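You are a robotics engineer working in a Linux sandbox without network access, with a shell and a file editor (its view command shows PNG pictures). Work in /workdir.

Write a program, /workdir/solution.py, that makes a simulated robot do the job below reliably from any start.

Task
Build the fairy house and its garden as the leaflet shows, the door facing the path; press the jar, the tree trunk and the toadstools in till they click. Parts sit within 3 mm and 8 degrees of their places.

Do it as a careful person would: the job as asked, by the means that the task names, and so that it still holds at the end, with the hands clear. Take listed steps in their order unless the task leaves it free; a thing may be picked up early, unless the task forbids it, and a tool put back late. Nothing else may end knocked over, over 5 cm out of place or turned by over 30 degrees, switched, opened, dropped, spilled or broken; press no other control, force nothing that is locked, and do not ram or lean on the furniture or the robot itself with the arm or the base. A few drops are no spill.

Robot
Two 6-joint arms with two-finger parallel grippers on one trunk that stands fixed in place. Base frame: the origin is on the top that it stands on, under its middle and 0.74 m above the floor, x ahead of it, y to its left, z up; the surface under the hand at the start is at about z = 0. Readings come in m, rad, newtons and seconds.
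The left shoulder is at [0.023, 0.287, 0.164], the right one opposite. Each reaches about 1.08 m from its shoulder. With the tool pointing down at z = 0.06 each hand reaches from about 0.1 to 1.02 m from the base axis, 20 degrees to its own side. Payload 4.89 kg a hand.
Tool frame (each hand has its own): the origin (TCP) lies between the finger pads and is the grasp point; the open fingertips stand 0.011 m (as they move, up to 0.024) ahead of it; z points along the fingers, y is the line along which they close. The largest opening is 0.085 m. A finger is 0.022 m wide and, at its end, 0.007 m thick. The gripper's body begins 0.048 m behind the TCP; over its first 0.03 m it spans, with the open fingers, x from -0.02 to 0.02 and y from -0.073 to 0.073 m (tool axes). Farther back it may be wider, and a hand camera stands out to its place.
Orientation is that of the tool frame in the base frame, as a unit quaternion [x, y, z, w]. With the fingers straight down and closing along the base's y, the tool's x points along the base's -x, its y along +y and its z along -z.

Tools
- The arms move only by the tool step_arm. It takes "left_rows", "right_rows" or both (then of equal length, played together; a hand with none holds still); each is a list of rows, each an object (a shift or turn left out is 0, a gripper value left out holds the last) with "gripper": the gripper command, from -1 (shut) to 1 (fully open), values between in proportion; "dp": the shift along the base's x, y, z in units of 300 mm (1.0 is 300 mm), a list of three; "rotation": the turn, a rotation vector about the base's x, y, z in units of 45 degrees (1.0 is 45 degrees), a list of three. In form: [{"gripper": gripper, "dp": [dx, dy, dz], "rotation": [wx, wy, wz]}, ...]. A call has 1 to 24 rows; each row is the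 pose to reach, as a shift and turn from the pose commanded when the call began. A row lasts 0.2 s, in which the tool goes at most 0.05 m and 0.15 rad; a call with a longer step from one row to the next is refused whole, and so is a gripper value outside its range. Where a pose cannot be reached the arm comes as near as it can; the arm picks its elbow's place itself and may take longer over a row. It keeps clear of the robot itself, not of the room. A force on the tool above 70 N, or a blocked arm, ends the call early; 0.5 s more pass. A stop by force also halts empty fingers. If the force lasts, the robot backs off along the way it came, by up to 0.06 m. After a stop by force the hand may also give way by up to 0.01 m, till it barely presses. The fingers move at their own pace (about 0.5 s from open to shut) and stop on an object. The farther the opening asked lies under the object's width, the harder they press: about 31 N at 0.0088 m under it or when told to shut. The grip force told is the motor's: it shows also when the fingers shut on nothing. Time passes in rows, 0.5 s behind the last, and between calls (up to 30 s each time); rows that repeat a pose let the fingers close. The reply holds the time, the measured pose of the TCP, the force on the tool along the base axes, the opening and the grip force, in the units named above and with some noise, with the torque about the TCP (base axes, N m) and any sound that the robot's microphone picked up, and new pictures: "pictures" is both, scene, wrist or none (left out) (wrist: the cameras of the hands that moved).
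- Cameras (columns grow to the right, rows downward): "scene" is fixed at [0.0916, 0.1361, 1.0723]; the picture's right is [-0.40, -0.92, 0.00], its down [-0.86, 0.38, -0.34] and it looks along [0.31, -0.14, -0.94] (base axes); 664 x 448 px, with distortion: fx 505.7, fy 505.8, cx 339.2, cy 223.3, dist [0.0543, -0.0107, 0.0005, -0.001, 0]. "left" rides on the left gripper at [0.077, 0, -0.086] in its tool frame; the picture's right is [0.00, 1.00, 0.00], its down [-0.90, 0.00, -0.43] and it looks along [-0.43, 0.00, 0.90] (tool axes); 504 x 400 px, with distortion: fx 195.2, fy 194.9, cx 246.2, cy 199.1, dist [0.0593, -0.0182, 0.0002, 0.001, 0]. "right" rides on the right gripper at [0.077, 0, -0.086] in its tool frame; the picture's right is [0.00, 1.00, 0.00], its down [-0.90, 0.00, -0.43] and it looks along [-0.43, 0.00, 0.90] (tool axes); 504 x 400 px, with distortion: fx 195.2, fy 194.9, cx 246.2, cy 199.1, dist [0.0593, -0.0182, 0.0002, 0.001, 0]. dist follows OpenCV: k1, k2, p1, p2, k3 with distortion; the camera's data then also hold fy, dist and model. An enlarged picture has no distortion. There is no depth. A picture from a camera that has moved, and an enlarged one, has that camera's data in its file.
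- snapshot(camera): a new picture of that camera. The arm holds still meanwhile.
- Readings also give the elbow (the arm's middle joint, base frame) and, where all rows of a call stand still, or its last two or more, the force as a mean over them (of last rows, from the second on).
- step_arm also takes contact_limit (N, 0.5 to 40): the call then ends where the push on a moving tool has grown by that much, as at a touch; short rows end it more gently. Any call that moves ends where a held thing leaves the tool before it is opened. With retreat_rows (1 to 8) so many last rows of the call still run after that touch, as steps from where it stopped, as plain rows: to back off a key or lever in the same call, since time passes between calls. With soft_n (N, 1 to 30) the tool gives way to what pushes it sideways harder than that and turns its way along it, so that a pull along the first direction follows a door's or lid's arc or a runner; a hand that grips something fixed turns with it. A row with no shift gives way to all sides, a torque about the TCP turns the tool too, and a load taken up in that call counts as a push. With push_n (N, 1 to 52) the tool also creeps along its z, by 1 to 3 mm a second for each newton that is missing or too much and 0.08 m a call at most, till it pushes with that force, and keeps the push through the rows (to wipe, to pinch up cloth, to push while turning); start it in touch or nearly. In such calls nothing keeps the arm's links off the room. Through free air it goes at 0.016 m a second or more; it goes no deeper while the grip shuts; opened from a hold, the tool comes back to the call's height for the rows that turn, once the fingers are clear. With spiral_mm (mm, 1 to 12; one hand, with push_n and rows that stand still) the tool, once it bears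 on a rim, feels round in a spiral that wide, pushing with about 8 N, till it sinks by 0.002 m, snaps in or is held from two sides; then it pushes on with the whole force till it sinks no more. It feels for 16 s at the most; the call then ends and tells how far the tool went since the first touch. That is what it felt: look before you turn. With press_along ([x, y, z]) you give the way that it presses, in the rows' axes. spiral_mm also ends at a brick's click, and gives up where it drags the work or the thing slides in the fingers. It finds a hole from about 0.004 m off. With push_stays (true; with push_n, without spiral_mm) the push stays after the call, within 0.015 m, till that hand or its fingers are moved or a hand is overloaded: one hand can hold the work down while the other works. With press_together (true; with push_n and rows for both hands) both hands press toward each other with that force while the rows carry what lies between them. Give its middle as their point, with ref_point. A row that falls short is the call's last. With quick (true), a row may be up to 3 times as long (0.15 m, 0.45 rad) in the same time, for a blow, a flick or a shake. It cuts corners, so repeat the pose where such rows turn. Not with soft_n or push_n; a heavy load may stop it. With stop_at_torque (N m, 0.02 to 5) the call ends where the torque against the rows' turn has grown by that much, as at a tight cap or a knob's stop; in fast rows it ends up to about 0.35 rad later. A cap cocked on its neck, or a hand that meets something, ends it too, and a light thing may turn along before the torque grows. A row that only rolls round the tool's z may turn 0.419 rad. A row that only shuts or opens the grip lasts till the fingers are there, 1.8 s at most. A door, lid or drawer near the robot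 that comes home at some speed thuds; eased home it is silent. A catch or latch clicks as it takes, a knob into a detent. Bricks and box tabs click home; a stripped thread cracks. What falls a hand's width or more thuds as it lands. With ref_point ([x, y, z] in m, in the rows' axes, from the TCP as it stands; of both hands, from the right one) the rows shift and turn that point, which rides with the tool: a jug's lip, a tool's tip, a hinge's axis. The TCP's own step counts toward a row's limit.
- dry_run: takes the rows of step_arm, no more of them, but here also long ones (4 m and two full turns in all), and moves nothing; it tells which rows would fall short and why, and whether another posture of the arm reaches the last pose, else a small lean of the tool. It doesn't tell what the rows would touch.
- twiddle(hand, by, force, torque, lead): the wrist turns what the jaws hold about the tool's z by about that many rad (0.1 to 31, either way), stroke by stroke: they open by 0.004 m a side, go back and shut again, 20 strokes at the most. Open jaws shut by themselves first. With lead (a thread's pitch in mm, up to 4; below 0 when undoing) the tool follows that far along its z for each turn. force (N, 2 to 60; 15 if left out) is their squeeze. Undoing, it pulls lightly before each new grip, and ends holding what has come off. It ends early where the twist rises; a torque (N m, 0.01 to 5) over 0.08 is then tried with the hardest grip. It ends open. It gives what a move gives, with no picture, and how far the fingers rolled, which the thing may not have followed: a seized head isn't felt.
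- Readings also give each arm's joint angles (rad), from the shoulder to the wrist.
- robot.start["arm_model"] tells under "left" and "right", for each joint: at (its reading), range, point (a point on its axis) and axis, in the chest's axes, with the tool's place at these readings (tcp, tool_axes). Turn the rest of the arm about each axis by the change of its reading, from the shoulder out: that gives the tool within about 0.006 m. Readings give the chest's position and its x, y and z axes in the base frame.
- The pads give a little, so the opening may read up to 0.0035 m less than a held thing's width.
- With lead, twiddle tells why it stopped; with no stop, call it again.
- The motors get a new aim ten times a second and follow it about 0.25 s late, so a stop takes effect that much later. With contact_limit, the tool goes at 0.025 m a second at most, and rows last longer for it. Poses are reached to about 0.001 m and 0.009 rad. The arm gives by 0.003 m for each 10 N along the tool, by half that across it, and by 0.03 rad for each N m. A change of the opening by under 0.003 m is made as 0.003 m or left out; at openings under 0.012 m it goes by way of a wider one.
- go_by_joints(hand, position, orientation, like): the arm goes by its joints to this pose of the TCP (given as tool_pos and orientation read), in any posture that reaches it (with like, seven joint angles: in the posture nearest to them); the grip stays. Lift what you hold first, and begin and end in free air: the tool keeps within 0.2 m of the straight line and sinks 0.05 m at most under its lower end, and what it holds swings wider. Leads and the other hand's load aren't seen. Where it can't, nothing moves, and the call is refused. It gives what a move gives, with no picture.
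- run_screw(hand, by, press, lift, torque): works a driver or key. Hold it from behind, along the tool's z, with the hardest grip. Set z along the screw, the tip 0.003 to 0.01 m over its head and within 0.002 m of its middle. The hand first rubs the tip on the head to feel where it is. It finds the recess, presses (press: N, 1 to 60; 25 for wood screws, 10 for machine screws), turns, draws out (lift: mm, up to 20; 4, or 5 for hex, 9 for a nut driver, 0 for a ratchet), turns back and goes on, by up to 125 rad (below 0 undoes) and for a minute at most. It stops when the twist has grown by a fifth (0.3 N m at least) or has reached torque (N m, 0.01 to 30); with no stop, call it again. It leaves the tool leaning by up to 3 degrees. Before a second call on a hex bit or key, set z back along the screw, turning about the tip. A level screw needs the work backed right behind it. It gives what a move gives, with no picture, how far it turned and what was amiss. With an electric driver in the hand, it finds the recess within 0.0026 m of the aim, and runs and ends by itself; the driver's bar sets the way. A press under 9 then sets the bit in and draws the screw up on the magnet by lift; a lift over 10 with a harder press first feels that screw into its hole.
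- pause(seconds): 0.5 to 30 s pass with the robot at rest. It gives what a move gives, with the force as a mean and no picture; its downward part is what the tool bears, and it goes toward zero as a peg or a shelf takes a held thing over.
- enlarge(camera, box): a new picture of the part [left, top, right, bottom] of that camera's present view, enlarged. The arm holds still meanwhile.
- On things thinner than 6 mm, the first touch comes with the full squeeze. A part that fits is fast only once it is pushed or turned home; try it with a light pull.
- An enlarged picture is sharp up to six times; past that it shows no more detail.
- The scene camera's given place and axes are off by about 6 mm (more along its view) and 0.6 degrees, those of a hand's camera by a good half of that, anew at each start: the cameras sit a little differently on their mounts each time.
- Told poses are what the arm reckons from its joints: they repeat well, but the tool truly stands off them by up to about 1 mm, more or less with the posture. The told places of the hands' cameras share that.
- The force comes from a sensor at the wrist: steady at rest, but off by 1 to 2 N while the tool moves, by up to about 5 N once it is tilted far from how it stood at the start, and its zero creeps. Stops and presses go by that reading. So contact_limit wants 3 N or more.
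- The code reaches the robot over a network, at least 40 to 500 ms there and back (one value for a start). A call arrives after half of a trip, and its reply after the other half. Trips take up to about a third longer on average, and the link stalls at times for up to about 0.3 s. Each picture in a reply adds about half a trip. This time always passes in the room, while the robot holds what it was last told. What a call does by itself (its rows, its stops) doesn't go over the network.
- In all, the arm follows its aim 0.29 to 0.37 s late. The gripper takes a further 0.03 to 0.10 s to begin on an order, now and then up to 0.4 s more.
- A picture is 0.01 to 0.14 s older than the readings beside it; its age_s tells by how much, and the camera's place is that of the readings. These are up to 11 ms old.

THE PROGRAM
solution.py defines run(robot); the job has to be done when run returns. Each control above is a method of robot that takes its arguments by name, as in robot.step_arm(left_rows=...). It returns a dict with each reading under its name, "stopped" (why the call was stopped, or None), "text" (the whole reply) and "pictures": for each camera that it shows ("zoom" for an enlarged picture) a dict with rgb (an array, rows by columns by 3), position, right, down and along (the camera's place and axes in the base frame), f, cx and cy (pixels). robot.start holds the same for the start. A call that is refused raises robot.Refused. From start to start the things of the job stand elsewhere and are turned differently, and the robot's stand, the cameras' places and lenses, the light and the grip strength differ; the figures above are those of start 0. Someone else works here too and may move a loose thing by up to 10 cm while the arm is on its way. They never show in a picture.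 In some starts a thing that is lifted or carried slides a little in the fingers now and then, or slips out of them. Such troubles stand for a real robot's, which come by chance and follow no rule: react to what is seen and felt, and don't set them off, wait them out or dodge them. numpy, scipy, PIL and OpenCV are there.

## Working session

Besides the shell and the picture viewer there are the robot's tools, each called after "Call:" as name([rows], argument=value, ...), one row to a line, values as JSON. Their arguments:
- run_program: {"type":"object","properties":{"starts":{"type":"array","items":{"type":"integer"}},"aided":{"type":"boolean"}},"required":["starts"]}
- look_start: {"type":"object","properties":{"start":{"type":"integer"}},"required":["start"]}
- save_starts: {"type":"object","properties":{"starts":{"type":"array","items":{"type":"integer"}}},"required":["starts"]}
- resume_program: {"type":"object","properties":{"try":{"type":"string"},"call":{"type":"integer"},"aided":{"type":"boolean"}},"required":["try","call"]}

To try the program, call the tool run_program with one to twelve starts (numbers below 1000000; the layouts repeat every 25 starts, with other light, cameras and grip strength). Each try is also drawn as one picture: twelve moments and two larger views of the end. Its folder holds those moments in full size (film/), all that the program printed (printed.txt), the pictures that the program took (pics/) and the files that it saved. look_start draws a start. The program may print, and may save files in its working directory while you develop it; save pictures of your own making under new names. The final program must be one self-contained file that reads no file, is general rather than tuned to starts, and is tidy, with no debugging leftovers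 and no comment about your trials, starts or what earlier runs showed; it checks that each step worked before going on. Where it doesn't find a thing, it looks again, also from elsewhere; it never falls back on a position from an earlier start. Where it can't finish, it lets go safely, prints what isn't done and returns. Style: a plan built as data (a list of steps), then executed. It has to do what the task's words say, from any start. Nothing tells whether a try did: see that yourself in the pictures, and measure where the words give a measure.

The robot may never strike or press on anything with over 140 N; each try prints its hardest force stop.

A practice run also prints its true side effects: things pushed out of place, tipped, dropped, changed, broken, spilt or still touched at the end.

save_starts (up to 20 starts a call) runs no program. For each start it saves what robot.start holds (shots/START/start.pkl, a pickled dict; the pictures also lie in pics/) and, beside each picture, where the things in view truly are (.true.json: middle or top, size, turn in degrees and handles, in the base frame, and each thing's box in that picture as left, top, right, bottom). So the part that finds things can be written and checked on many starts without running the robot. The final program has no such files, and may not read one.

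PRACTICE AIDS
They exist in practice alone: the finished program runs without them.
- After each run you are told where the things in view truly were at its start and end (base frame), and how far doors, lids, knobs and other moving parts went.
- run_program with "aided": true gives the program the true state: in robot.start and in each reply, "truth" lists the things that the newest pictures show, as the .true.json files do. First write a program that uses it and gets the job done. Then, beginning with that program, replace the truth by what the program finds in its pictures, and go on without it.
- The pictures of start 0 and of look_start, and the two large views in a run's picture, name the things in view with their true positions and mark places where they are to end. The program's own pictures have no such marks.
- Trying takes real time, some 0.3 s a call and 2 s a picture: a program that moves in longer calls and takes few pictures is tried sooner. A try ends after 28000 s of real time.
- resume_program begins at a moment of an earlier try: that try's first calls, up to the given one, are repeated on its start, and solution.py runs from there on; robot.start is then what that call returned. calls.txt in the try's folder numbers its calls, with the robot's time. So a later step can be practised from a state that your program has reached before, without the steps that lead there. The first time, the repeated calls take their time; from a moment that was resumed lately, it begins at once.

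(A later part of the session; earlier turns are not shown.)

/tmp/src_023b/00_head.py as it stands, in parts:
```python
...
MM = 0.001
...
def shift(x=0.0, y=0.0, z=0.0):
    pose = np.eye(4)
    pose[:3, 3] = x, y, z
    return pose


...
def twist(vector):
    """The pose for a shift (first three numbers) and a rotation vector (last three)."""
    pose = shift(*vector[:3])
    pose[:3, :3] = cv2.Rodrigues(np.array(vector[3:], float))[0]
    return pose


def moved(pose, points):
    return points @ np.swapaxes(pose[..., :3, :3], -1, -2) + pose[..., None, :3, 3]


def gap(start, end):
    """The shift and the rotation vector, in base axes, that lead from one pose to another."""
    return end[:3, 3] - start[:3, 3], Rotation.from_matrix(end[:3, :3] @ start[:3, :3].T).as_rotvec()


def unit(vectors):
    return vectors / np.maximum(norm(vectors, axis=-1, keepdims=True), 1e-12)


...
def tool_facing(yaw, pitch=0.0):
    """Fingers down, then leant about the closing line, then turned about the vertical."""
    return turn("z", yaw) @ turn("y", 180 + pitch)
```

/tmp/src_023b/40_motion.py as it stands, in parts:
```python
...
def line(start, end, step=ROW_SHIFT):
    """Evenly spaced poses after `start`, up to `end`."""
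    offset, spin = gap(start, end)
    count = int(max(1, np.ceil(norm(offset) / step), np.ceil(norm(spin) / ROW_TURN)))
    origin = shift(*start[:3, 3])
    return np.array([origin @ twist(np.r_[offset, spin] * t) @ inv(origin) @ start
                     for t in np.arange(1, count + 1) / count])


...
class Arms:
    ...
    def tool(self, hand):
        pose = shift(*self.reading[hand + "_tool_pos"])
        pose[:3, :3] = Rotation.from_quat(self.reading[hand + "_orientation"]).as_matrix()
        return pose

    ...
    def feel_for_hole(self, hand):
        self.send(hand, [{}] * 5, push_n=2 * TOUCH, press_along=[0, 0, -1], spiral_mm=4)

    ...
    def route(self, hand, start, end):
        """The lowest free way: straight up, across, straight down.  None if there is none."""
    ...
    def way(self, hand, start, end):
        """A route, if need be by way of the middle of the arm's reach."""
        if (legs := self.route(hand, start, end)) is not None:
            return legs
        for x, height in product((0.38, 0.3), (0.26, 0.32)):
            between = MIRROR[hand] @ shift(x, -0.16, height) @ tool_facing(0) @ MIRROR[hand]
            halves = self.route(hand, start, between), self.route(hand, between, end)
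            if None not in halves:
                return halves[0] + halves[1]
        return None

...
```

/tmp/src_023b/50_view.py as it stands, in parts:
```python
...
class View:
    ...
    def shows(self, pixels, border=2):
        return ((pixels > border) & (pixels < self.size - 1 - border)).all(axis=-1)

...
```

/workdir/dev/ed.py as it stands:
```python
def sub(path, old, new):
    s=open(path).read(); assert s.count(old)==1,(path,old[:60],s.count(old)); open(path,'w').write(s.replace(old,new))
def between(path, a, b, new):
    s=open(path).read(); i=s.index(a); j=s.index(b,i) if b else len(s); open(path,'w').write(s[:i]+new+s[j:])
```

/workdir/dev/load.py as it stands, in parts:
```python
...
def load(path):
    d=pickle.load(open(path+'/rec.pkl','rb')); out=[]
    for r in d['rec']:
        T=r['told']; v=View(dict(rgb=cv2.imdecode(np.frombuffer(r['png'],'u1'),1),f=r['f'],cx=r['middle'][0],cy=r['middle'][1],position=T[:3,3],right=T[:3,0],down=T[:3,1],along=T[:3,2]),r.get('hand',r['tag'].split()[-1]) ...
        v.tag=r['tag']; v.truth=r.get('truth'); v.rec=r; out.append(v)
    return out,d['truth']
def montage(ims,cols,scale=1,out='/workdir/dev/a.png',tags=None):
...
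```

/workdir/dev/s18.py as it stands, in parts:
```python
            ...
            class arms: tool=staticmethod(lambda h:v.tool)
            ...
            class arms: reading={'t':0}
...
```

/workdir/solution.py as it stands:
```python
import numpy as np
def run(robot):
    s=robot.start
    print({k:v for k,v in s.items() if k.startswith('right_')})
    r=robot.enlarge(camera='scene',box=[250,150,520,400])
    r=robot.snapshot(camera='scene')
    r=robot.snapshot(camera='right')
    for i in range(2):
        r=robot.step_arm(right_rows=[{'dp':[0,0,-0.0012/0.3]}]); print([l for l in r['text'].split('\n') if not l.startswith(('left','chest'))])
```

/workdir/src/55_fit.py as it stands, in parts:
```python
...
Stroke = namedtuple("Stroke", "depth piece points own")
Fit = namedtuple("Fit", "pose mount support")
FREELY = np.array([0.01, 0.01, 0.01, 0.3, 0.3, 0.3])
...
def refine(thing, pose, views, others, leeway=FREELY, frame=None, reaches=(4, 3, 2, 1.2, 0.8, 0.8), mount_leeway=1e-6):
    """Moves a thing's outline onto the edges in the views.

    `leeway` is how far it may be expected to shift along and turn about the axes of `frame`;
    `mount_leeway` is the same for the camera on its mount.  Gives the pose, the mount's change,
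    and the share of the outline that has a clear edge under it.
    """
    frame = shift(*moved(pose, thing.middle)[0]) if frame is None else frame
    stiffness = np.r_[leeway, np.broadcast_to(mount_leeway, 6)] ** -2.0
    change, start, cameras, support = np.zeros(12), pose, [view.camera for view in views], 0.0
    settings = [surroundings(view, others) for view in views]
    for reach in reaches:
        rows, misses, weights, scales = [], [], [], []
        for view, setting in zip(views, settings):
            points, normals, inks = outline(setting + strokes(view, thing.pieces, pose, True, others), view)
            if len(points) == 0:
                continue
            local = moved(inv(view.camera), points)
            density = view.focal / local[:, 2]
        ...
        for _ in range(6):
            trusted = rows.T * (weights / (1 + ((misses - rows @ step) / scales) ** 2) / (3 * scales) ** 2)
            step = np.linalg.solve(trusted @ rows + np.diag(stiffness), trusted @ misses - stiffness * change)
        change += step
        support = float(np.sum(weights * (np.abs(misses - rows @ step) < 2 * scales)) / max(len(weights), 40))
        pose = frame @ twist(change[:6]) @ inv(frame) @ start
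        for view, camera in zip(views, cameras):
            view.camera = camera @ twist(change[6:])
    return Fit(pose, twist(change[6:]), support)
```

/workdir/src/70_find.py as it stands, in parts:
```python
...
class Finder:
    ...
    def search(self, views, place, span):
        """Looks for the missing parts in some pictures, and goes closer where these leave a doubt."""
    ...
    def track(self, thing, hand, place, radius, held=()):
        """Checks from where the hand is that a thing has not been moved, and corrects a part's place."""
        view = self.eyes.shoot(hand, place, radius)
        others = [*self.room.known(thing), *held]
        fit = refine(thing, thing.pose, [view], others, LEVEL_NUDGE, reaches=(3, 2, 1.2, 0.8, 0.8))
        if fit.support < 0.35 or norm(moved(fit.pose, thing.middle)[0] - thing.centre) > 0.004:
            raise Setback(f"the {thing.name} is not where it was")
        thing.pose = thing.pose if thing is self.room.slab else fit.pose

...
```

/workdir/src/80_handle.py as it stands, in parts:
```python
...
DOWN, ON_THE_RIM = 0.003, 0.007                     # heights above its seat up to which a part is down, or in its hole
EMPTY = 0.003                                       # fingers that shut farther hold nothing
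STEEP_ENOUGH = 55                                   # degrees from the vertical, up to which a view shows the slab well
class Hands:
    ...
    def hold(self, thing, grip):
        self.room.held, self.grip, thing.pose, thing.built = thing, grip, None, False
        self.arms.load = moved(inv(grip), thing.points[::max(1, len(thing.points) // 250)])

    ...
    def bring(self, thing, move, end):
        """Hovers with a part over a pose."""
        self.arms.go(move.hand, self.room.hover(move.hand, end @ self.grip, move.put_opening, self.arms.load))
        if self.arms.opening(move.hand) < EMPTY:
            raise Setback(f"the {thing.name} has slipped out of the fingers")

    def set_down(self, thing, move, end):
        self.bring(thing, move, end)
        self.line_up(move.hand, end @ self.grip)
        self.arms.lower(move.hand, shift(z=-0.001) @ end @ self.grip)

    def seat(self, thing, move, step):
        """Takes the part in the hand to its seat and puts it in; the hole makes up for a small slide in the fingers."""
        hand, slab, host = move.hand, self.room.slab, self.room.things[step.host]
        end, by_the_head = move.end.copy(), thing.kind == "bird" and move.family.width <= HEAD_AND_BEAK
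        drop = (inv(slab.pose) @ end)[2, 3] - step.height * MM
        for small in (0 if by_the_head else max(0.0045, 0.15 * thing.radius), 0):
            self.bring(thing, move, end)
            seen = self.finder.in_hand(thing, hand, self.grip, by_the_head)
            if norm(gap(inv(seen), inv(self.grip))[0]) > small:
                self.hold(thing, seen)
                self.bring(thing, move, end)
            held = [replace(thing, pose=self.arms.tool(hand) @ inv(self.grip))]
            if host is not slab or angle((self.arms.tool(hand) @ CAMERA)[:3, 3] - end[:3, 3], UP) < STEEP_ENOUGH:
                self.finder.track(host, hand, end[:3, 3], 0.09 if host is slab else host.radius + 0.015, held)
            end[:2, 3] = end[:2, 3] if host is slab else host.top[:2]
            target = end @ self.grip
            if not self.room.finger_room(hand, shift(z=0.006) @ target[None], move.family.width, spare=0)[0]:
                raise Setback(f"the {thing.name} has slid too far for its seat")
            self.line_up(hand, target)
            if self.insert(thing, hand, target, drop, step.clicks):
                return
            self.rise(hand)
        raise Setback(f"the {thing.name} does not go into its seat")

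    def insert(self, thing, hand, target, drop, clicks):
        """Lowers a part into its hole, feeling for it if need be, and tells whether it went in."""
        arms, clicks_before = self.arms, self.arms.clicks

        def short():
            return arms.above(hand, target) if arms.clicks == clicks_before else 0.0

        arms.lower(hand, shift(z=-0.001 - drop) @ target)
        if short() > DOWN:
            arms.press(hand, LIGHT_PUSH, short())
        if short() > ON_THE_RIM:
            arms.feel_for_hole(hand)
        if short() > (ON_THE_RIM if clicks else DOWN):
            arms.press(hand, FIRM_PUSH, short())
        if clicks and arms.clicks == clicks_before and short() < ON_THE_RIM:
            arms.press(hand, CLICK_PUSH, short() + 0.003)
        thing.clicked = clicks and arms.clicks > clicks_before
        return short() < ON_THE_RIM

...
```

```bash
cd /workdir; ls runs/025_start26/pics runs/025_start26/film; python3 -c "
import cv2,glob,numpy as np
f=sorted(glob.glob('runs/025_start26/pics/*.png'));print(f)
ims=[cv2.imread(x) for x in f][-3:]
ims=[cv2.resize(i,(int(i.shape[1]*400/i.shape[0]),400)) for i in ims]
cv2.imwrite('dev/a.png',np.hstack(ims))"
```

```text
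runs/025_start26/film:
00_0s.png
01_13s.png
02_36s.png
03_47s.png
04_62s.png
05_107s.png
06_129s.png
07_144s.png
08_163s.png
09_184s.png
10_220s.png
11_233s.png

runs/025_start26/pics:
148_zoom.json
148_zoom.png
149_scene.json
149_scene.png
150_right.json
150_right.png
['runs/025_start26/pics/148_zoom.png', 'runs/025_start26/pics/149_scene.png', 'runs/025_start26/pics/150_right.png']
```

View /workdir/runs/025_start26/film.png

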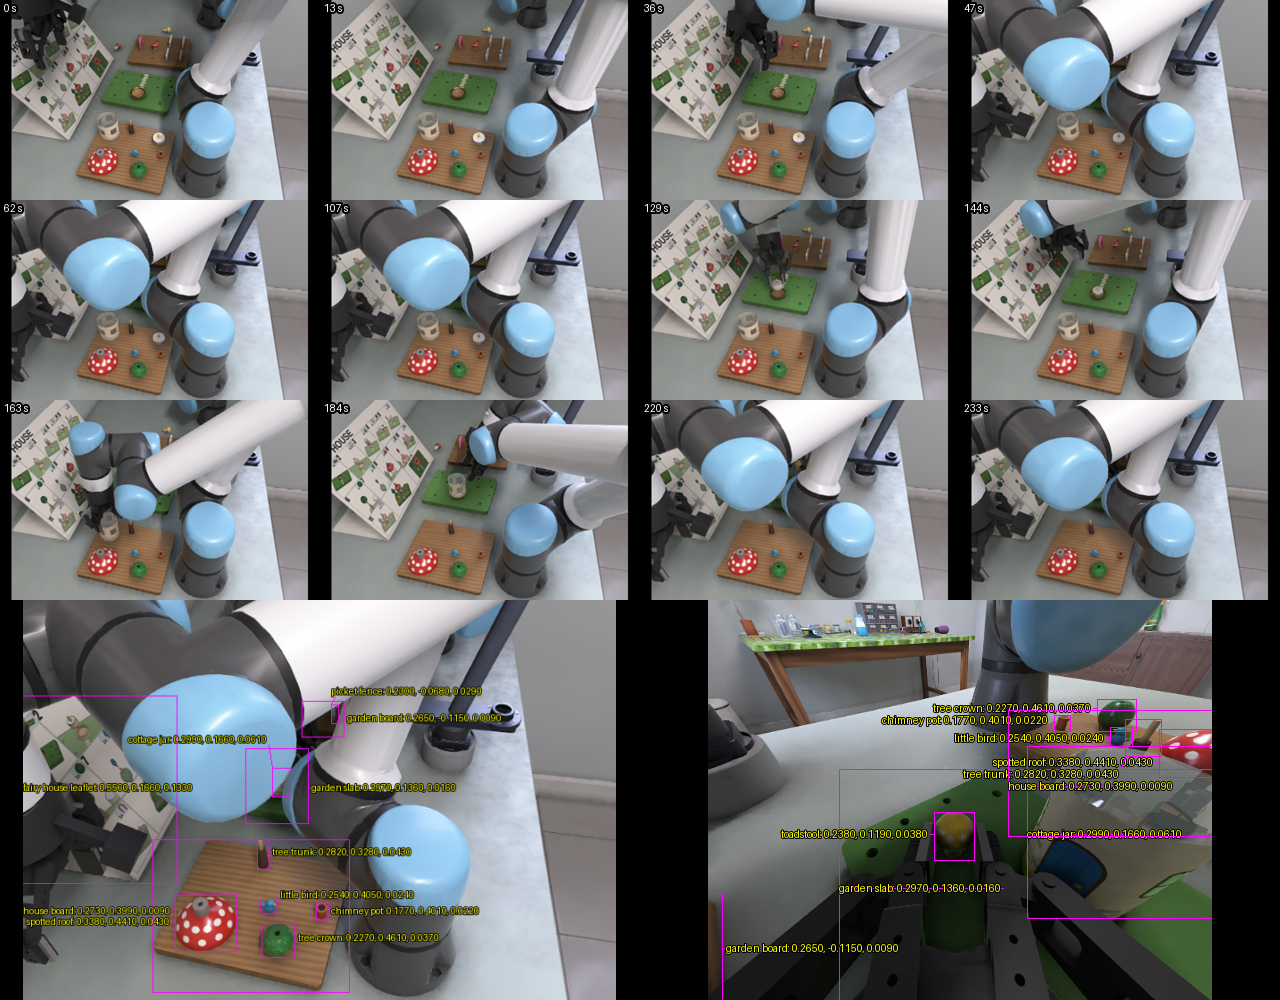

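```bash
cd /workdir/runs; grep -v hunch 024_start49/log.txt | sed -n '/BUILT front red/,/BUILT back red/p' | cut -c1-190 | head -40; echo; grep -v hunch 024_start43/log.txt | sed -n '/BUILT tree trunk/,/BUILT bird/p;/inspect/,$p' | grep -v -E "lower|holding|contact_limit" | cut -c1-170
```

```text
 406.4 BUILT front red toadstool [0.2, -0.2, -0.2] 0.0 cpu 115
 412.7 examine back red toadstool pic 62 0.74 [414.8, -191.7, 9.8] tilt 73 dir 154 yaw -117 True | err [-0.2, 0.3, -0.2] true tilt 73 yaw 60.0
 412.7 PLAN back red toadstool #228 right cost 2.3 w 42 open 50/56 lean 0/0 to [360.0, -245.1, 27.8] tilt 73 dir 124 yaw -147 
 434.6 track back red toadstool pic 63 sup 0.91 moved [0.4, 0.2, 0.0] | err [0.2, 0.5, -0.2] true tilt 73 yaw 60.0
 439.3   lower short 0.3
 440.4   holding 41.6 17 N
 448.1    #239 {'contact_limit': 4.5} [357.7, -246.4, 41.6] [0.3, 0.4, 1.2] 0.0416  in row 12 (right hand): touch; the commanded pose now lies on the row's line, as far along a []
 448.1   lower short 0.7
 455.9 examine back red toadstool pic 65 0.65 [359.3, -244.9, 28.4] tilt 71 dir 125 yaw -146 True | err [-0.7, 0.1, 0.4] true tilt 73 yaw 30.0
 455.9 PLAN back red toadstool #246 right cost 1.7 w 26 open 40/40 lean 33/38 to [397.8, -128.1, 32.1] tilt 0 dir -113 yaw -165 SEAT
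 463.2 track back red toadstool pic 66 sup 0.89 moved [-0.6, 1.0, 0.0] | err [-1.3, 1.0, 0.4] true tilt 73 yaw 30.0
 467.9   lower short -0.5
 469.0   holding 25.7 31 N
 475.6 in_hand back red toadstool pic 67 sup 0.97 foot moved [0.2, -1.6, -0.1] rot 1 belief | err [-0.3, 1.1, 1.9]  seen | err [-0.0, -0.7, 1.9] true tilt 3 yaw 9.0
 475.6 track slab pic 68 sup 0.85 moved [0.0, 0.0, 0.0] | err [-0.1, -0.1, -0.0] true tilt 0 yaw -90.0
 478.9    #260 {'contact_limit': 4.5} [400.9, -138.0, 67.7] [0.7, -0.1, 0.1] 0.0257  in row 7 (right hand): touch; the commanded pose now lies on the row's line, as far along as []
 478.9   lower short 13.4
 481.5   press 9 12.4: 67.7 67.6/-1,0,7 67.6/-1,2,13 67.7/0,1,1 drift [-0.6, -0.8]
 498.8    #264 {'push_n': 9.0, 'spiral_mm': 4} [405.1, -140.8, 61.9] [-1.3, 3.2, 5.2] 0.0251  ['the right tool went since the first touch: [0.0048, -0.0018, -0.0056]']
 504.9   press 40 9.6: 61.9 61.9/-3,1,16 61.3/-4,-0,19 58.7/-4,-1,20 56.0/-4,-1,20 53.7/-4,0,20 51.7/-4,1,22 51.5/-0,3,6 drift [-0.6, 0.2]
 513.7 examine back red toadstool pic 70 0.03 None True 
 538.6 examine back red toadstool pic 76 0.49 [373.4, -96.1, 42.5] tilt 146 dir 46 yaw 129 True | err [-0.6, -0.1, -0.5] true tilt 146 yaw 43.0
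 547.1 examine back red toadstool pic 79 0.48 [373.7, -96.1, 42.4] tilt 146 dir 45 yaw 128 True | err [-0.3, -0.1, -0.6] true tilt 146 yaw 43.0
 547.1 PLAN back red toadstool #296 right cost 2.8 w 14 open 24/28 lean 17/17 to [390.0, -140.1, 42.4] tilt 146 dir 45 yaw 128 
 580.1 track back red toadstool pic 80 sup 0.82 moved [0.1, -0.0, 0.0] | err [-0.2, -0.2, -0.5] true tilt 146 yaw 43.0
 586.0   lower short 0.4
 587.2   holding 12.7 18 N
 596.3    #307 {'contact_limit': 4.5} [378.5, -151.9, 70.8] [0.0, -0.4, -0.2] 0.0127  in row 10 (right hand): touch; the commanded pose now lies on the row's line, as far along a []
 596.3   lower short 0.9
 608.1 examine back red toadstool pic 83 0.56 [391.4, -142.4, 42.4] tilt 145 dir 56 yaw 132 True | err [-0.6, -0.4, -0.6] true tilt 146 yaw 37.0
 608.1 PLAN back red toadstool #316 right cost 0.6 w 26 open 40/40 lean 10/10 to [360.0, -245.1, 38.4] tilt 145 dir 56 yaw 132 
 645.6 track back red toadstool pic 84 sup 0.85 moved [0.8, 0.9, -0.0] | err [0.1, 0.5, -0.6] true tilt 146 yaw 37.0
 650.7   lower short 0.5
 652.0   holding 25.1 17 N
 658.8    #328 {'contact_limit': 4.5} [363.4, -240.3, 48.5] [-0.9, -0.1, 0.6] 0.0251  in row 10 (right hand): touch; the commanded pose now lies on the row's line, as far along a []
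 658.8   lower short 0.8
 669.5 examine back red toadstool pic 87 0.48 [359.9, -245.2, 38.4] tilt 145 dir 55 yaw 130 True | err [-0.1, -0.2, -0.6] true tilt 145 yaw 37.0
 669.5 PLAN back red toadstool #337 right cost 1.8 w 26 open 40/40 lean 33/40 to [390.0, -140.1, 31.8] tilt 73 dir 60 yaw 156 
 677.9 track back red toadstool pic 88 sup 0.85 moved [0.3, 0.7, 0.0] | err [0.2, 0.4, -0.6] true tilt 145 yaw 37.0
 682.6   lower short -0.7

 652.6 BUILT tree trunk [-1.2, 1.3, 0.8] 0.0 cpu 151
 659.3 examine tree crown pic 91 0.75 [260.7, 271.7, 39.3] tilt 0 dir -23 yaw -7 True | err [-0.3, 1.7, 2.3] true tilt 0 yaw 91.0
 659.3 PLAN tree crown #362 left cost 0.2 w 43 open 57/57 lean 0/0 to [382.0, 41.9, 81.0] tilt 0 dir -67 yaw -29 SEAT
 667.2 track tree crown pic 92 sup 0.81 moved [0.4, 1.3, 0.0] | err [0.1, 3.0, 2.3] true tilt 0 yaw 91.0
 678.3 in_hand tree crown pic 93 sup 0.52 foot moved [2.0, -0.6, -4.4] rot 0 belief | err [1.2, -0.4, 1.7]  seen | err [3.2, -0.9, -2.7] true tilt 1 yaw 70.0
 684.5 track tree trunk pic 94 sup 0.93 moved [1.3, -0.5, -0.0] | err [2.1, 0.7, 0.3] true tilt 1 yaw 79.0
 697.9 examine tree crown pic 96 0.63 [380.0, 45.6, 81.9] tilt 0 dir 149 yaw -31 True | err [1.0, 1.6, 0.9] true tilt 2 yaw 70.0
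 708.2 check_slab sup 0.91 [329.9, -44.1, 16.0] tilt 0 dir -74 yaw -89 | err [1.9, 1.9, -0.0] true tilt 0 yaw -89.0
 708.2 ADJUST tree crown #392 left cost 0.0 w 43 open 57/57 lean 0/0 to [382.0, 43.0, 81.0] tilt 0 dir -74 yaw -29 
 715.3 track tree crown pic 100 sup 0.82 moved [0.6, -0.1, 0.0] | err [1.6, 1.5, 1.0] true tilt 2 yaw 70.0
 732.6 examine tree crown pic 102 0.64 [383.9, 43.9, 81.9] tilt 0 dir 18 yaw -31 True | err [0.9, 1.9, 0.9] true tilt 2 yaw 72.0
 743.6 check_slab sup 0.89 [329.7, -44.2, 16.0] tilt 0 dir -83 yaw -89 | err [1.7, 1.8, -0.0] true tilt 0 yaw -89.0
 743.6 ADJUST tree crown #412 left cost 0.0 w 43 open 57/57 lean 0/0 to [381.7, 43.0, 81.0] tilt 0 dir -83 yaw -29 
 750.9 track tree crown pic 106 sup 0.81 moved [0.8, 0.1, 0.0] | err [1.7, 2.0, 0.9] true tilt 2 yaw 72.0
 767.6 examine tree crown pic 108 0.59 [381.8, 44.8, 81.7] tilt 0 dir -43 yaw -32 True | err [0.8, 1.8, 0.7] true tilt 2 yaw 79.0
 767.6 BUILT tree crown [0.1, 1.8, 0.7] 0.0 cpu 160
 773.4 examine bird pic 110 0.91 [293.1, 219.3, 25.8] tilt 0 dir -74 yaw -89 True | err [1.1, 1.3, 1.8] true tilt 0 yaw -89.0
 773.4 PLAN bird #430 left cost 0.7 w 16 open 30/30 lean 0/0 to [382.3, 43.0, 106.0] tilt 0 dir -83 yaw -89 SEAT
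 780.5 track bird pic 111 sup 0.94 moved [-0.3, 0.7, -0.0] | err [0.8, 2.0, 1.8] true tilt 0 yaw -89.0
 791.5 in_hand bird pic 112 sup 0.54 foot moved [2.0, 0.0, -1.3] rot 1 belief | err [-0.8, 0.8, 1.1]  seen | err [0.9, 0.7, -0.2] true tilt 2 yaw -94.0
 791.5 track tree crown pic 113 sup 0.80 moved [0.3, 0.9, 0.0] | err [1.1, 2.7, 0.7] true tilt 2 yaw 79.0
 805.8 examine bird pic 115 0.85 [383.9, 45.6, 106.9] tilt 0 dir 68 yaw -94 True | err [0.9, 1.6, 0.9] true tilt 2 yaw -94.0
 818.7 check_slab sup 0.75 [329.7, -44.1, 16.0] tilt 0 dir -91 yaw -89 | err [1.7, 1.9, -0.0] true tilt 0 yaw -89.0
 818.7 ADJUST bird #456 left cost 0.6 w 16 open 30/30 lean 0/0 to [382.2, 43.1, 106.0] tilt 0 dir -91 yaw -89 
 827.1 track bird pic 119 sup 0.96 moved [0.5, 0.1, -0.0] | err [1.4, 1.7, 0.9] true tilt 2 yaw -94.0
 843.5 examine bird pic 121 0.89 [381.5, 41.0, 107.3] tilt 0 dir 163 yaw -91 True | err [0.5, 1.0, 1.3] true tilt 1 yaw -92.0
 856.5 check_slab sup 0.92 [329.7, -44.2, 16.0] tilt 0 dir -93 yaw -89 | err [1.7, 1.8, -0.0] true tilt 0 yaw -89.0
 856.5 ADJUST bird #477 left cost 0.6 w 16 open 30/30 lean 0/0 to [382.4, 43.0, 106.0] tilt 0 dir -93 yaw -89 
 864.9 track bird pic 125 sup 0.98 moved [0.3, 0.0, -0.0] | err [0.8, 1.1, 1.3] true tilt 1 yaw -92.0
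 880.9 examine bird pic 127 0.87 [381.8, 41.8, 106.9] tilt 0 dir 119 yaw -90 True | err [0.8, 1.8, 0.9] true tilt 0 yaw -90.0
 880.9 BUILT bird [-0.5, -1.2, 0.8] 1.1 cpu 177
1286.8 inspect ['tree crown']
1296.8 examine tree crown pic 189 0.59 [380.5, 40.7, 81.6] tilt 7 dir 65 yaw -33 True | err [0.5, 0.7, 0.6] true tilt 0 yaw 83.0
1306.6 check_slab sup 0.90 [329.1, -46.2, 16.0] tilt 0 dir -106 yaw -89 | err [1.1, -0.2, -0.0] true tilt 0 yaw -89.0
1306.6 ADJUST tree crown #744 right cost 0.1 w 43 open 57/57 lean 7/0 to [381.2, 40.9, 81.0] tilt 0 dir -106 yaw -29 
1312.8 track tree crown pic 193 sup 0.68 moved [0.2, -0.2, 0.0] | err [0.7, 0.4, 0.6] true tilt 0 yaw 83.0
1334.8 examine tree crown pic 196 0.49 [382.3, 40.9, 80.4] tilt 0 dir 66 yaw -28 True | err [0.3, -0.1, -0.6] true tilt 1 yaw 87.0
1334.8 BUILT tree crown [1.1, -0.1, -0.6] 0.0 cpu 231
```

```bash
cd /workdir/dev; cat > s41.py <<'EOF'
import re,glob,numpy as np,collections
D=collections.defaultdict(list)
for f in sorted(glob.glob('../runs/024*/log.txt')+glob.glob('../runs/016*/log.txt')):
    L=open(f).read().split('\n')
    for i,l in enumerate(L):
        m=re.search(r'in_hand (.*) pic \d+ sup (\S+) foot moved (\[.*?\]) rot (\d+) belief \| err (\[.*?\]) +seen \| err (\[.*?\]) true tilt (\d+)',l)
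        if m:
            rest='\n'.join(L[i+1:i+9]).split('examine')[0].split('in_hand')[0]
            sh=re.search(r'lower short (\S+)',rest)
            D[m[1].split()[-1]].append((*eval(m[5]),*eval(m[6]),*eval(m[3]),int(m[7]),'spiral' in rest,float(sh[1]) if sh else -1))
            if 'spiral' in rest: print(f[8:19],l[:175], sh and sh[1])
for k,v in D.items():
    v=np.array(v); b,s=v[:,:2],v[:,3:5]; ok=np.linalg.norm(v[:,6:9],axis=1)<4.5
    r=lambda a:'%.2f'%np.sqrt((a[ok]**2).sum(1).mean())
    print(k,len(v),ok.sum(),'belief',r(b),'seen',r(s),'avg',r((b+s)/2),'spirals',v[:,10].sum(),'tilt',v[:,9].mean().round(1))
EOF
python3 s41.py
```

```text
016_start11  298.7 in_hand yellow toadstool pic 42 sup 0.94 foot moved [1.4, -0.7, 0.2] rot 0 belief | err [-0.6, 0.2, 2.2]  seen | err [0.9, -0.6, 2.4] true tilt 3 yaw -64.0 13.6
016_start11  333.1 in_hand yellow toadstool pic 44 sup 0.99 foot moved [1.6, -0.9, 4.9] rot 1 belief | err [-0.6, 0.9, -3.1]  seen | err [1.2, 0.0, 1.9] true tilt 0 yaw -57.0 9.8
016_start13  557.2 in_hand tree trunk pic 84 sup 0.95 foot moved [-0.2, 0.6, -2.0] rot 0 belief | err [-0.4, -0.4, 2.4]  seen | err [-0.7, 0.1, 0.4] true tilt 0 yaw 48.0 10.1
016_start14  280.3 in_hand yellow toadstool pic 41 sup 0.91 foot moved [-0.5, 0.5, 0.1] rot 1 belief | err [-0.1, 0.0, 2.6]  seen | err [-0.5, 0.7, 2.7] true tilt 2 yaw 109.0 9.9
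016_start14  340.2 in_hand yellow toadstool pic 46 sup 0.66 foot moved [-0.6, 1.2, -2.1] rot 0 belief | err [0.7, 3.2, 1.1]  seen | err [0.1, 4.3, -1.0] true tilt 17 yaw 117.0 13.1
016_start19  337.5 in_hand yellow toadstool pic 52 sup 0.84 foot moved [-1.3, 4.3, 0.6] rot 3 belief | err [0.6, -0.8, 2.1]  seen | err [-0.4, 2.6, 2.6] true tilt 3 yaw 89.0 13.9
016_start21  522.7 in_hand yellow toadstool pic 70 sup 0.97 foot moved [-3.2, -0.8, -0.2] rot 2 belief | err [1.6, 1.0, 0.5]  seen | err [-1.5, -0.5, 0.3] true tilt 2 yaw -127.0 12.1
016_start21  591.6 in_hand yellow toadstool pic 78 sup 0.80 foot moved [0.0, 0.8, -0.3] rot 0 belief | err [-0.0, 3.1, 0.7]  seen | err [0.0, 4.0, 0.3] true tilt 17 yaw -130.0 12.6
016_start21  664.3 in_hand yellow toadstool pic 87 sup 0.94 foot moved [-0.9, -0.6, -1.3] rot 0 belief | err [-0.9, -0.9, 2.4]  seen | err [-1.9, -1.5, 1.0] true tilt 2 yaw 176.0 12.4
016_start8/  364.4 in_hand yellow toadstool pic 52 sup 0.94 foot moved [-0.8, 0.4, -0.6] rot 3 belief | err [0.9, -0.3, 1.6]  seen | err [-0.9, -0.3, 0.9] true tilt 1 yaw -119.0 13.4
016_start8/  694.1 in_hand back red toadstool pic 81 sup 0.84 foot moved [0.6, 0.7, 1.2] rot 0 belief | err [-1.8, -2.5, 0.9]  seen | err [-1.2, -1.9, 2.1] true tilt 0 yaw -42.0 12.4
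016_start8/  798.3 in_hand tree crown pic 95 sup 0.50 foot moved [-6.8, 2.0, 1.5] rot 11 belief | err [0.5, 0.2, 8.4]  seen | err [-2.9, 1.2, 9.5] true tilt 1 yaw 21.0 30.9
016_start8/ 1081.5 in_hand left front fence pic 133 sup 0.88 foot moved [0.1, -0.3, 1.1] rot 1 belief | err [0.1, -0.3, -0.1]  seen | err [0.3, -0.4, 1.0] true tilt 1 yaw -90.0 10.7
024_start26  914.3 in_hand left front fence pic 145 sup 0.93 foot moved [1.1, -0.3, 1.8] rot 0 belief | err [-0.8, -0.1, -1.7]  seen | err [0.2, -0.4, 0.1] true tilt 0 yaw -5.0 10.2
024_start31  521.9 in_hand front red toadstool pic 69 sup 0.92 foot moved [0.9, 1.0, -3.4] rot 1 belief | err [-0.9, -2.0, 4.1]  seen | err [-0.3, -1.4, 0.7] true tilt 0 yaw -108.0 16.1
024_start35  437.5 in_hand yellow toadstool pic 72 sup 0.94 foot moved [-0.3, 1.3, -0.0] rot 2 belief | err [-0.1, -0.8, 2.2]  seen | err [-0.4, 1.3, 2.1] true tilt 1 yaw 74.0 13.7
024_start35  838.6 in_hand bird pic 121 sup 0.88 foot moved [-1.1, 1.1, -0.3] rot 4 belief | err [-0.5, -0.2, 1.0]  seen | err [-0.5, 1.0, 0.6] true tilt 4 yaw -90.0 12.4
024_start42  356.5 in_hand yellow toadstool pic 55 sup 0.89 foot moved [-0.4, -3.2, -0.9] rot 2 belief | err [0.3, 1.2, 1.8]  seen | err [-0.9, -1.5, 0.8] true tilt 2 yaw -131.0 13.2
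024_start43  483.1 in_hand front red toadstool pic 70 sup 0.98 foot moved [-1.8, -1.1, 4.6] rot 1 belief | err [1.0, 1.1, -0.8]  seen | err [-0.9, -0.3, 3.8] true tilt 1 yaw 123.0 15.6
024_start43  989.5 in_hand chimney pot pic 142 sup 0.91 foot moved [1.5, 0.8, -2.6] rot 2 belief | err [0.0, 0.3, 3.6]  seen | err [1.1, 1.3, 1.0] true tilt 2 yaw 119.0 15.4
024_start43 1149.4 in_hand right front fence pic 163 sup 1.00 foot moved [0.0, -0.1, 0.6] rot 1 belief | err [-0.2, 0.6, 1.0]  seen | err [-0.1, 0.2, 1.6] true tilt 0 yaw -89.0 13.0
024_start43 1255.7 in_hand arch pic 180 sup 0.94 foot moved [1.3, -0.4, 0.7] rot 2 belief | err [-0.4, 0.5, -0.5]  seen | err [0.1, -0.6, 0.2] true tilt 2 yaw -89.0 11.5
024_start47  970.4 in_hand left front fence pic 139 sup 0.93 foot moved [0.1, -1.4, -1.3] rot 1 belief | err [0.5, 1.4, 2.3]  seen | err [0.4, 0.3, 1.0] true tilt 0 yaw -89.0 13.5
024_start49  475.6 in_hand back red toadstool pic 67 sup 0.97 foot moved [0.2, -1.6, -0.1] rot 1 belief | err [-0.3, 1.1, 1.9]  seen | err [-0.0, -0.7, 1.9] true tilt 3 yaw 9.0 13.4
candle 22 22 belief 0.96 seen 1.66 avg 1.22 spirals 0.0 tilt 0.2
jar 22 22 belief 0.64 seen 1.09 avg 0.74 spirals 0.0 tilt 0.1
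toadstool 72 69 belief 1.12 seen 1.79 avg 1.20 spirals 15.0 tilt 1.5
trunk 21 21 belief 0.88 seen 1.07 avg 0.93 spirals 1.0 tilt 0.5
crown 25 22 belief 1.00 seen 1.03 avg 0.84 spirals 1.0 tilt 0.9
bird 21 21 belief 2.36 seen 1.72 avg 1.97 spirals 1.0 tilt 1.6
roof 18 18 belief 1.01 seen 0.87 avg 0.90 spirals 0.0 tilt 0.0
pot 18 18 belief 1.12 seen 1.06 avg 0.99 spirals 1.0 tilt 1.3
fence 74 74 belief 0.81 seen 0.81 avg 0.75 spirals 4.0 tilt 0.2
arch 17 17 belief 0.76 seen 0.85 avg 0.68 spirals 1.0 tilt 0.8
```

```bash
cd /workdir/runs; for f in 024*/log.txt 016*/log.txt; do awk -v f=${f:0:11} '/went since/{match($0,/touch: .*/); s=substr($0,RSTART+7,28); n=1; out=""; next} n&&/press/{out=out ($0~/SNAP/?" snap":" press")} n&&/examine|in_hand/{match($0,/(examine|in_hand) [a-z ]* pic/); w=substr($0,RSTART,RLENGTH-4); match($0,/true tilt [0-9]+/); print f,s,out,"->",w,substr($0,RSTART,RLENGTH); n=0}' $f; done
```

```text
024_start26 [-0.0011, 0.0004, -0.0098]']  -> examine left front fence true tilt 0
024_start31 [-0.0004, -0.0004, -0.006]']  press -> in_hand front red toadstool true tilt 3
024_start35 [0.0015, 0.0014, -0.006]']  press -> examine yellow toadstool true tilt 4
024_start35 [0.0028, 0.0005, -0.011]']  -> examine bird true tilt 1
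024_start42 [-0.0007, 0.0012, -0.0069]']  snap -> examine yellow toadstool true tilt 1
024_start43 [-0.0019, 0.0002, -0.0071]']  press snap -> examine front red toadstool true tilt 3
024_start43 [0.0003, -0.001, -0.0096]']  press -> examine chimney pot true tilt 0
024_start43 [-0.0027, -0.0026, -0.0112]'  -> examine right front fence true tilt 0
024_start43 [-0.0001, -0.0003, -0.0094]'  -> examine arch true tilt 0
024_start47 [-0.0007, 0.0007, -0.0092]']  -> examine left front fence true tilt 0
024_start49 [0.0048, -0.0018, -0.0056]']  press -> examine back red toadstool 
016_start11 [-0.0009, -0.0061, -0.0046]'  press -> in_hand yellow toadstool true tilt 0
016_start11 [0.0015, 0.004, -0.0034]']  press -> examine yellow toadstool true tilt 6
016_start13 [0.0035, -0.0011, -0.004]']  press -> examine tree trunk true tilt 3
016_start14 [0.0011, 0.0047, -0.0051]']  press -> examine yellow toadstool true tilt 5
016_start14 [0.003, -0.0022, -0.0079]']  press -> examine yellow toadstool true tilt 75
016_start19 [-0.0007, 0.0034, -0.0085]']  snap -> examine yellow toadstool true tilt 2
016_start21 [0.003, 0.001, -0.0058]']  press -> examine yellow toadstool true tilt 3
016_start21 [-0.0001, 0.0066, -0.0123]']  press -> examine yellow toadstool true tilt 72
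016_start21 [0.0008, 0.0021, -0.0037]']  press -> examine yellow toadstool true tilt 5
016_start8/ [0.0006, -0.0017, -0.0069]']  snap -> examine yellow toadstool true tilt 1
016_start8/ [-0.0016, -0.0039, -0.0072]'  snap -> examine back red toadstool true tilt 0
016_start8/ [0.0002, 0.0013, -0.0001]']  press -> in_hand tree crown true tilt 6
016_start8/ [-0.0006, -0.001, -0.009]']  -> examine left front fence true tilt 0
```

```bash
cd /workdir/dev; cat s36.py; ls ../runs | grep -E "^0(1[0-9]|2[0-9])" | tr '\n' ' '; ls ../shots | tr '\n' ' '
```

```text
from load import *
import os,re
runs={}
for r in sorted(os.listdir('/workdir/runs')):
    if os.path.exists(f'/workdir/runs/{r}/rec.pkl') and int(r[:3])>=11: runs[int(r.split('start')[1])%25]=r
print(sorted(runs), [k for k in range(25) if k not in runs])
ims=[];tags=[]
for k in sorted(runs):
    R=pickle.load(open(f'/workdir/runs/{runs[k]}/rec.pkl','rb'))['rec']
    L=None
    for r in R[::-1]:
        for t in r.get('things',[]):
            if t[0]=='leaflet' and t[2] is not None: L=t[2]
        if L is not None: break
    if L is None: print('no leaflet',k); continue
    u,v=np.meshgrid(np.linspace(-210,-60,225),np.linspace(.92,.0,300))
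    P=moved(L,np.stack([u,135*v,265*v],-1).reshape(-1,3)*MM); best=None
    for r in R[:25]:
        C=r['camera']; loc=(P-C[:3,3])@C[:3,:3]; px=loc[:,:2]/loc[:,2:]*r['f']+r['middle']
        ok=((px>0)&(px<(503,399))).all(1)&(loc[:,2]>0); area=cv2.contourArea(cv2.convexHull(px[ok].astype('f4'))) if ok.mean()>.9 else 0
        if best is None or area>best[0]: best=(area,r,px)
    im=cv2.remap(cv2.imdecode(np.frombuffer(best[1]['png'],'u1'),1),best[2].reshape(300,225,2).astype('f4'),None,cv2.INTER_CUBIC); ims.append(im); tags.append(str(k))
    del R
montage(ims,8,.85,tags=tags)
010_start0 010_start17 010_start5 011_start0 011_start1 011_start10 011_start13 011_start16 011_start2 011_start21 011_start3 011_start6 011_start7 011_start8 011_start9 012_start0 012_start1 013_start0 013_start1 013_start5 013_start9 014_start5 015_start0 015_start13 015_start2 015_start5 015_start8 015_start9 016_start11 016_start12 016_start13 016_start14 016_start15 016_start18 016_start19 016_start2 016_start20 016_start21 016_start4 016_start8 017_start12 018_start14 019_start4 020_start13 021_start13 021_start2 022_start1 022_start13 022_start18 022_start2 022_start21 022_start22 023_start27 023_start3 023_start38 023_start46 023_start52 023_start7 024_start26 024_start28 024_start31 024_start32 024_start35 024_start41 024_start42 024_start43 024_start47 024_start48 024_start49 024_start77 025_start26 0 1 10 11 12 13 14 15 16 17 18 19 2 20 21 22 23 24 3 4 5 6 7 8 9 
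```

```bash
cd /workdir/dev; cat > s42.py <<'EOF'
from load import *
import os,re,warnings; warnings.simplefilter('ignore')
runs={}
for r in sorted(os.listdir('/workdir/runs')):
    if os.path.exists(f'/workdir/runs/{r}/rec.pkl') and r[:3] in('015','016','024','013','022'): runs[int(r.split('start')[1])%25]=r
print(sorted(runs))
ims=[];tags=[]
for k in sorted(runs):
    R=pickle.load(open(f'/workdir/runs/{runs[k]}/rec.pkl','rb'))['rec']
    L=None
    for r in R[::-1]:
        for t in r.get('things',[]):
            if t[0]=='leaflet' and t[2] is not None: L=t[2]
        if L is not None: break
    if L is None: print('no leaflet',k); continue
    u,v=np.meshgrid(np.linspace(-210,210,420),np.linspace(1,.0,300))
    P=moved(L,np.stack([u,135*v,265*v],-1).reshape(-1,3)*MM); S=[]
    for r in R[:24]:
        C=r['camera']; loc=(P-C[:3,3])@C[:3,:3]; px=loc[:,:2]/loc[:,2:]*r['f']+r['middle']
        ok=((px>0)&(px<(503,399))).all(1)&(loc[:,2]>0)
        if ok.mean()<.05: continue
        im=cv2.remap(cv2.imdecode(np.frombuffer(r['png'],'u1'),1),px.reshape(300,420,2).astype('f4'),None,cv2.INTER_CUBIC).astype('f4')
        g=px.reshape(300,420,2); a,b=np.gradient(g,axis=0),np.gradient(g,axis=1); res=np.minimum(norm(a,axis=-1),norm(b,axis=-1))*ok.reshape(300,420)
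        res*=cv2.erode((cv2.blur(im.mean(-1),(15,15))>70).astype('u1'),None,iterations=6)
        S.append((res,im))
    w=np.array([s[0] for s in S]); i=w.argmax(0); im=np.take_along_axis(np.array([s[1] for s in S]),i[None,...,None],0)[0]*(w.max(0)>0)[...,None]
    ims.append(np.clip(im,0,255).astype('u1')); tags.append(str(k)); del R
montage(ims,5,.85,tags=tags)
EOF
python3 s42.py
```

```text
[0, 1, 2, 3, 4, 5, 6, 7, 8, 9, 10, 11, 12, 13, 14, 15, 16, 17, 18, 19, 20, 21, 22, 23, 24]Traceback (most recent call last):
  File "/workdir/dev/s42.py", line 17, in <module>
    P=moved(L,np.stack([u,135*v,265*v],-1).reshape(-1,3)*MM); S=[]
      ^^^^^
NameError: name 'moved' is not defined
```

View /workdir/dev/a.png

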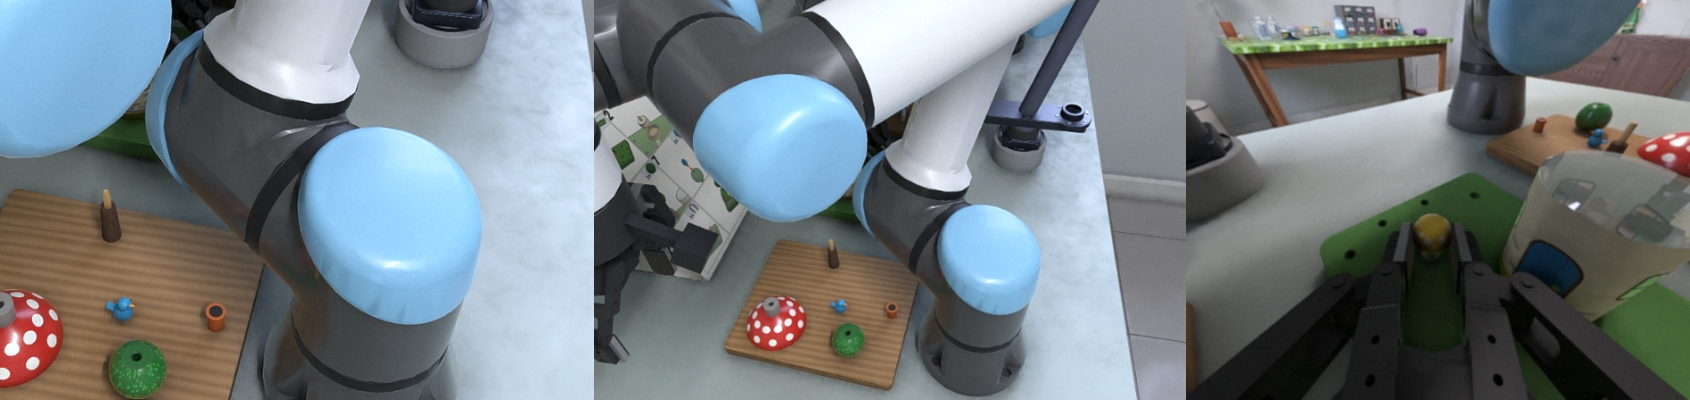

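```bash
cd /workdir; cat > /tmp/t2.py <<'EOF'
import sys; sys.path.insert(0,'dev')
from ed import *
# helper for blending poses
sub('src/00_head.py','''def unit(vectors):''','''def between(start, end, shares):
    """The poses that lie some shares of the way from one pose to another."""
    step, origin = np.r_[gap(start, end)], shift(*start[:3, 3])
    return origin @ np.array([twist(step * share) for share in shares]) @ inv(origin) @ start


def unit(vectors):''')
sub('src/40_motion.py','''    origin = shift(*start[:3, 3])
    return np.array([origin @ twist(np.r_[offset, spin] * t) @ inv(origin) @ start
                     for t in np.arange(1, count + 1) / count])
''','''    return between(start, end, np.arange(1, count + 1) / count)
''')
sub('src/40_motion.py','''            between = MIRROR[hand] @ shift(x, -0.16, height) @ tool_facing(0) @ MIRROR[hand]
            halves = self.route(hand, start, between), self.route(hand, between, end)
''','''            middle = MIRROR[hand] @ shift(x, -0.16, height) @ tool_facing(0) @ MIRROR[hand]
            halves = self.route(hand, start, middle), self.route(hand, middle, end)
''')
sub('src/80_handle.py','''        """Takes the part in the hand to its seat and puts it in; the hole makes up for a small slide in the fingers."""''',
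'''        """Takes the part in the hand to its seat and puts it in.  A small slide is at first only partly believed."""''')
sub('src/80_handle.py','''                self.bring(thing, move, end)
            held =''','''                self.bring(thing, move, end)
            else:
                self.hold(thing, inv(between(inv(self.grip), inv(seen), [1 / 3])[0]))
            held =''')
sub('src/80_handle.py','''            if self.insert(thing, hand, target, drop, step.clicks):''','''            if self.insert(thing, hand, target, drop, step.clicks and drop < MM):''')
sub('src/80_handle.py','''            arms.feel_for_hole(hand)
''','''            arms.feel_for_hole(hand)
            if norm(gap(arms.tool(hand), target)[0][:2]) > ASTRAY:
                return False
''')
sub('src/80_handle.py','''EMPTY = 0.003 ''','''ASTRAY = 0.005                                      # a part that sinks farther from its hole is only tipping over
EMPTY = 0.003 ''')
# hidden things are not tracked
sub('src/55_fit.py','Fit = namedtuple("Fit", "pose mount support")','Fit = namedtuple("Fit", "pose mount support hidden")')
sub('src/55_fit.py','''    and the share of the outline that has a clear edge under it.''','''    the share of the outline that has a clear edge under it, and whether hardly any outline shows.''')
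sub('src/55_fit.py','''    change, start, cameras, support = np.zeros(12), pose, [view.camera for view in views], 0.0
''','''    change, start, cameras, support, weights = np.zeros(12), pose, [view.camera for view in views], 0.0, []
''')
sub('src/55_fit.py','''    return Fit(pose, twist(change[6:]), support)''','''    return Fit(pose, twist(change[6:]), support, len(weights) < 25)''')
sub('src/70_find.py','''        """Checks from where the hand is that a thing has not been moved, and corrects a part's place."""''',
'''        """Checks from where the hand is that a thing has not been moved, and corrects a part's place.

        A thing that the part in the hand hides is taken to be where it was.
        """''')
sub('src/70_find.py','''        if fit.support < 0.35 or norm(moved(fit.pose, thing.middle)[0] - thing.centre) > 0.004:''','''        if held and fit.hidden:
            return
        if fit.support < 0.35 or norm(moved(fit.pose, thing.middle)[0] - thing.centre) > 0.004:''')
EOF
python3 /tmp/t2.py; ./build.sh; cd dev; python3 s42.py; cat load.py | head -30
```

```text
1996 solution.py
[0, 1, 2, 3, 4, 5, 6, 7, 8, 9, 10, 11, 12, 13, 14, 15, 16, 17, 18, 19, 20, 21, 22, 23, 24]
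no leaflet 12
no leaflet 15
import pickle,glob,sys,cv2,numpy as np
sys.path.insert(0,'/workdir'); sys.path.insert(0,'/workdir/dev')
from solution import *
def load(path):
    d=pickle.load(open(path+'/rec.pkl','rb')); out=[]
    for r in d['rec']:
        T=r['told']; v=View(dict(rgb=cv2.imdecode(np.frombuffer(r['png'],'u1'),1),f=r['f'],cx=r['middle'][0],cy=r['middle'][1],position=T[:3,3],right=T[:3,0],down=T[:3,1],along=T[:3,2]),r.get('hand',r['tag'].split()[-1]),inv(T)@r['camera'],r['tool'],r['opening'])
        v.tag=r['tag']; v.truth=r.get('truth'); v.rec=r; out.append(v)
    return out,d['truth']
def montage(ims,cols,scale=1,out='/workdir/dev/a.png',tags=None):
    o=[]
    for i,im in enumerate(ims):
        im=np.ascontiguousarray(im[:,:,::-1])
        if scale!=1: im=cv2.resize(im,None,fx=scale,fy=scale,interpolation=cv2.INTER_AREA if scale<1 else cv2.INTER_CUBIC)
        if tags: cv2.putText(im,tags[i],(2,11),0,0.4,(0,255,255),1)
        o.append(im)
    H=max(i.shape[0] for i in o); W=max(i.shape[1] for i in o)
    o=[cv2.copyMakeBorder(i,0,H-i.shape[0],0,W-i.shape[1],0) for i in o]
    while len(o)%cols: o.append(np.zeros_like(o[0]))
    cv2.imwrite(out,np.vstack([np.hstack(o[i:i+cols]) for i in range(0,len(o),cols)]))
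STARTS=[0,1,2,3,6,7,8,9,10,13,16,21]
def draw(v,thing,pose,others=(),col=(0,255,255),im=None,k=1):
    im=(v.rgb.copy() if k==1 else cv2.resize(v.rgb,None,fx=k,fy=k,interpolation=cv2.INTER_CUBIC)) if im is None else im
    pts,n,inks=outline(surroundings(v,others)+strokes(v,thing.pieces,pose,True,others),v)
    for p in (v.project(pts)+0.5)*k-0.5: cv2.circle(im,tuple(np.rint(p*16).astype(int)),10,col,-1,cv2.LINE_AA,4)
    return im
CAL=np.array([0.003]*3+[0.006]*3)
def calibrate(V,truth):
    things=truth_things(truth); slab=[t for t in things if t.kind=='slab'][0]; out={}
    for h in('left','right'):
```

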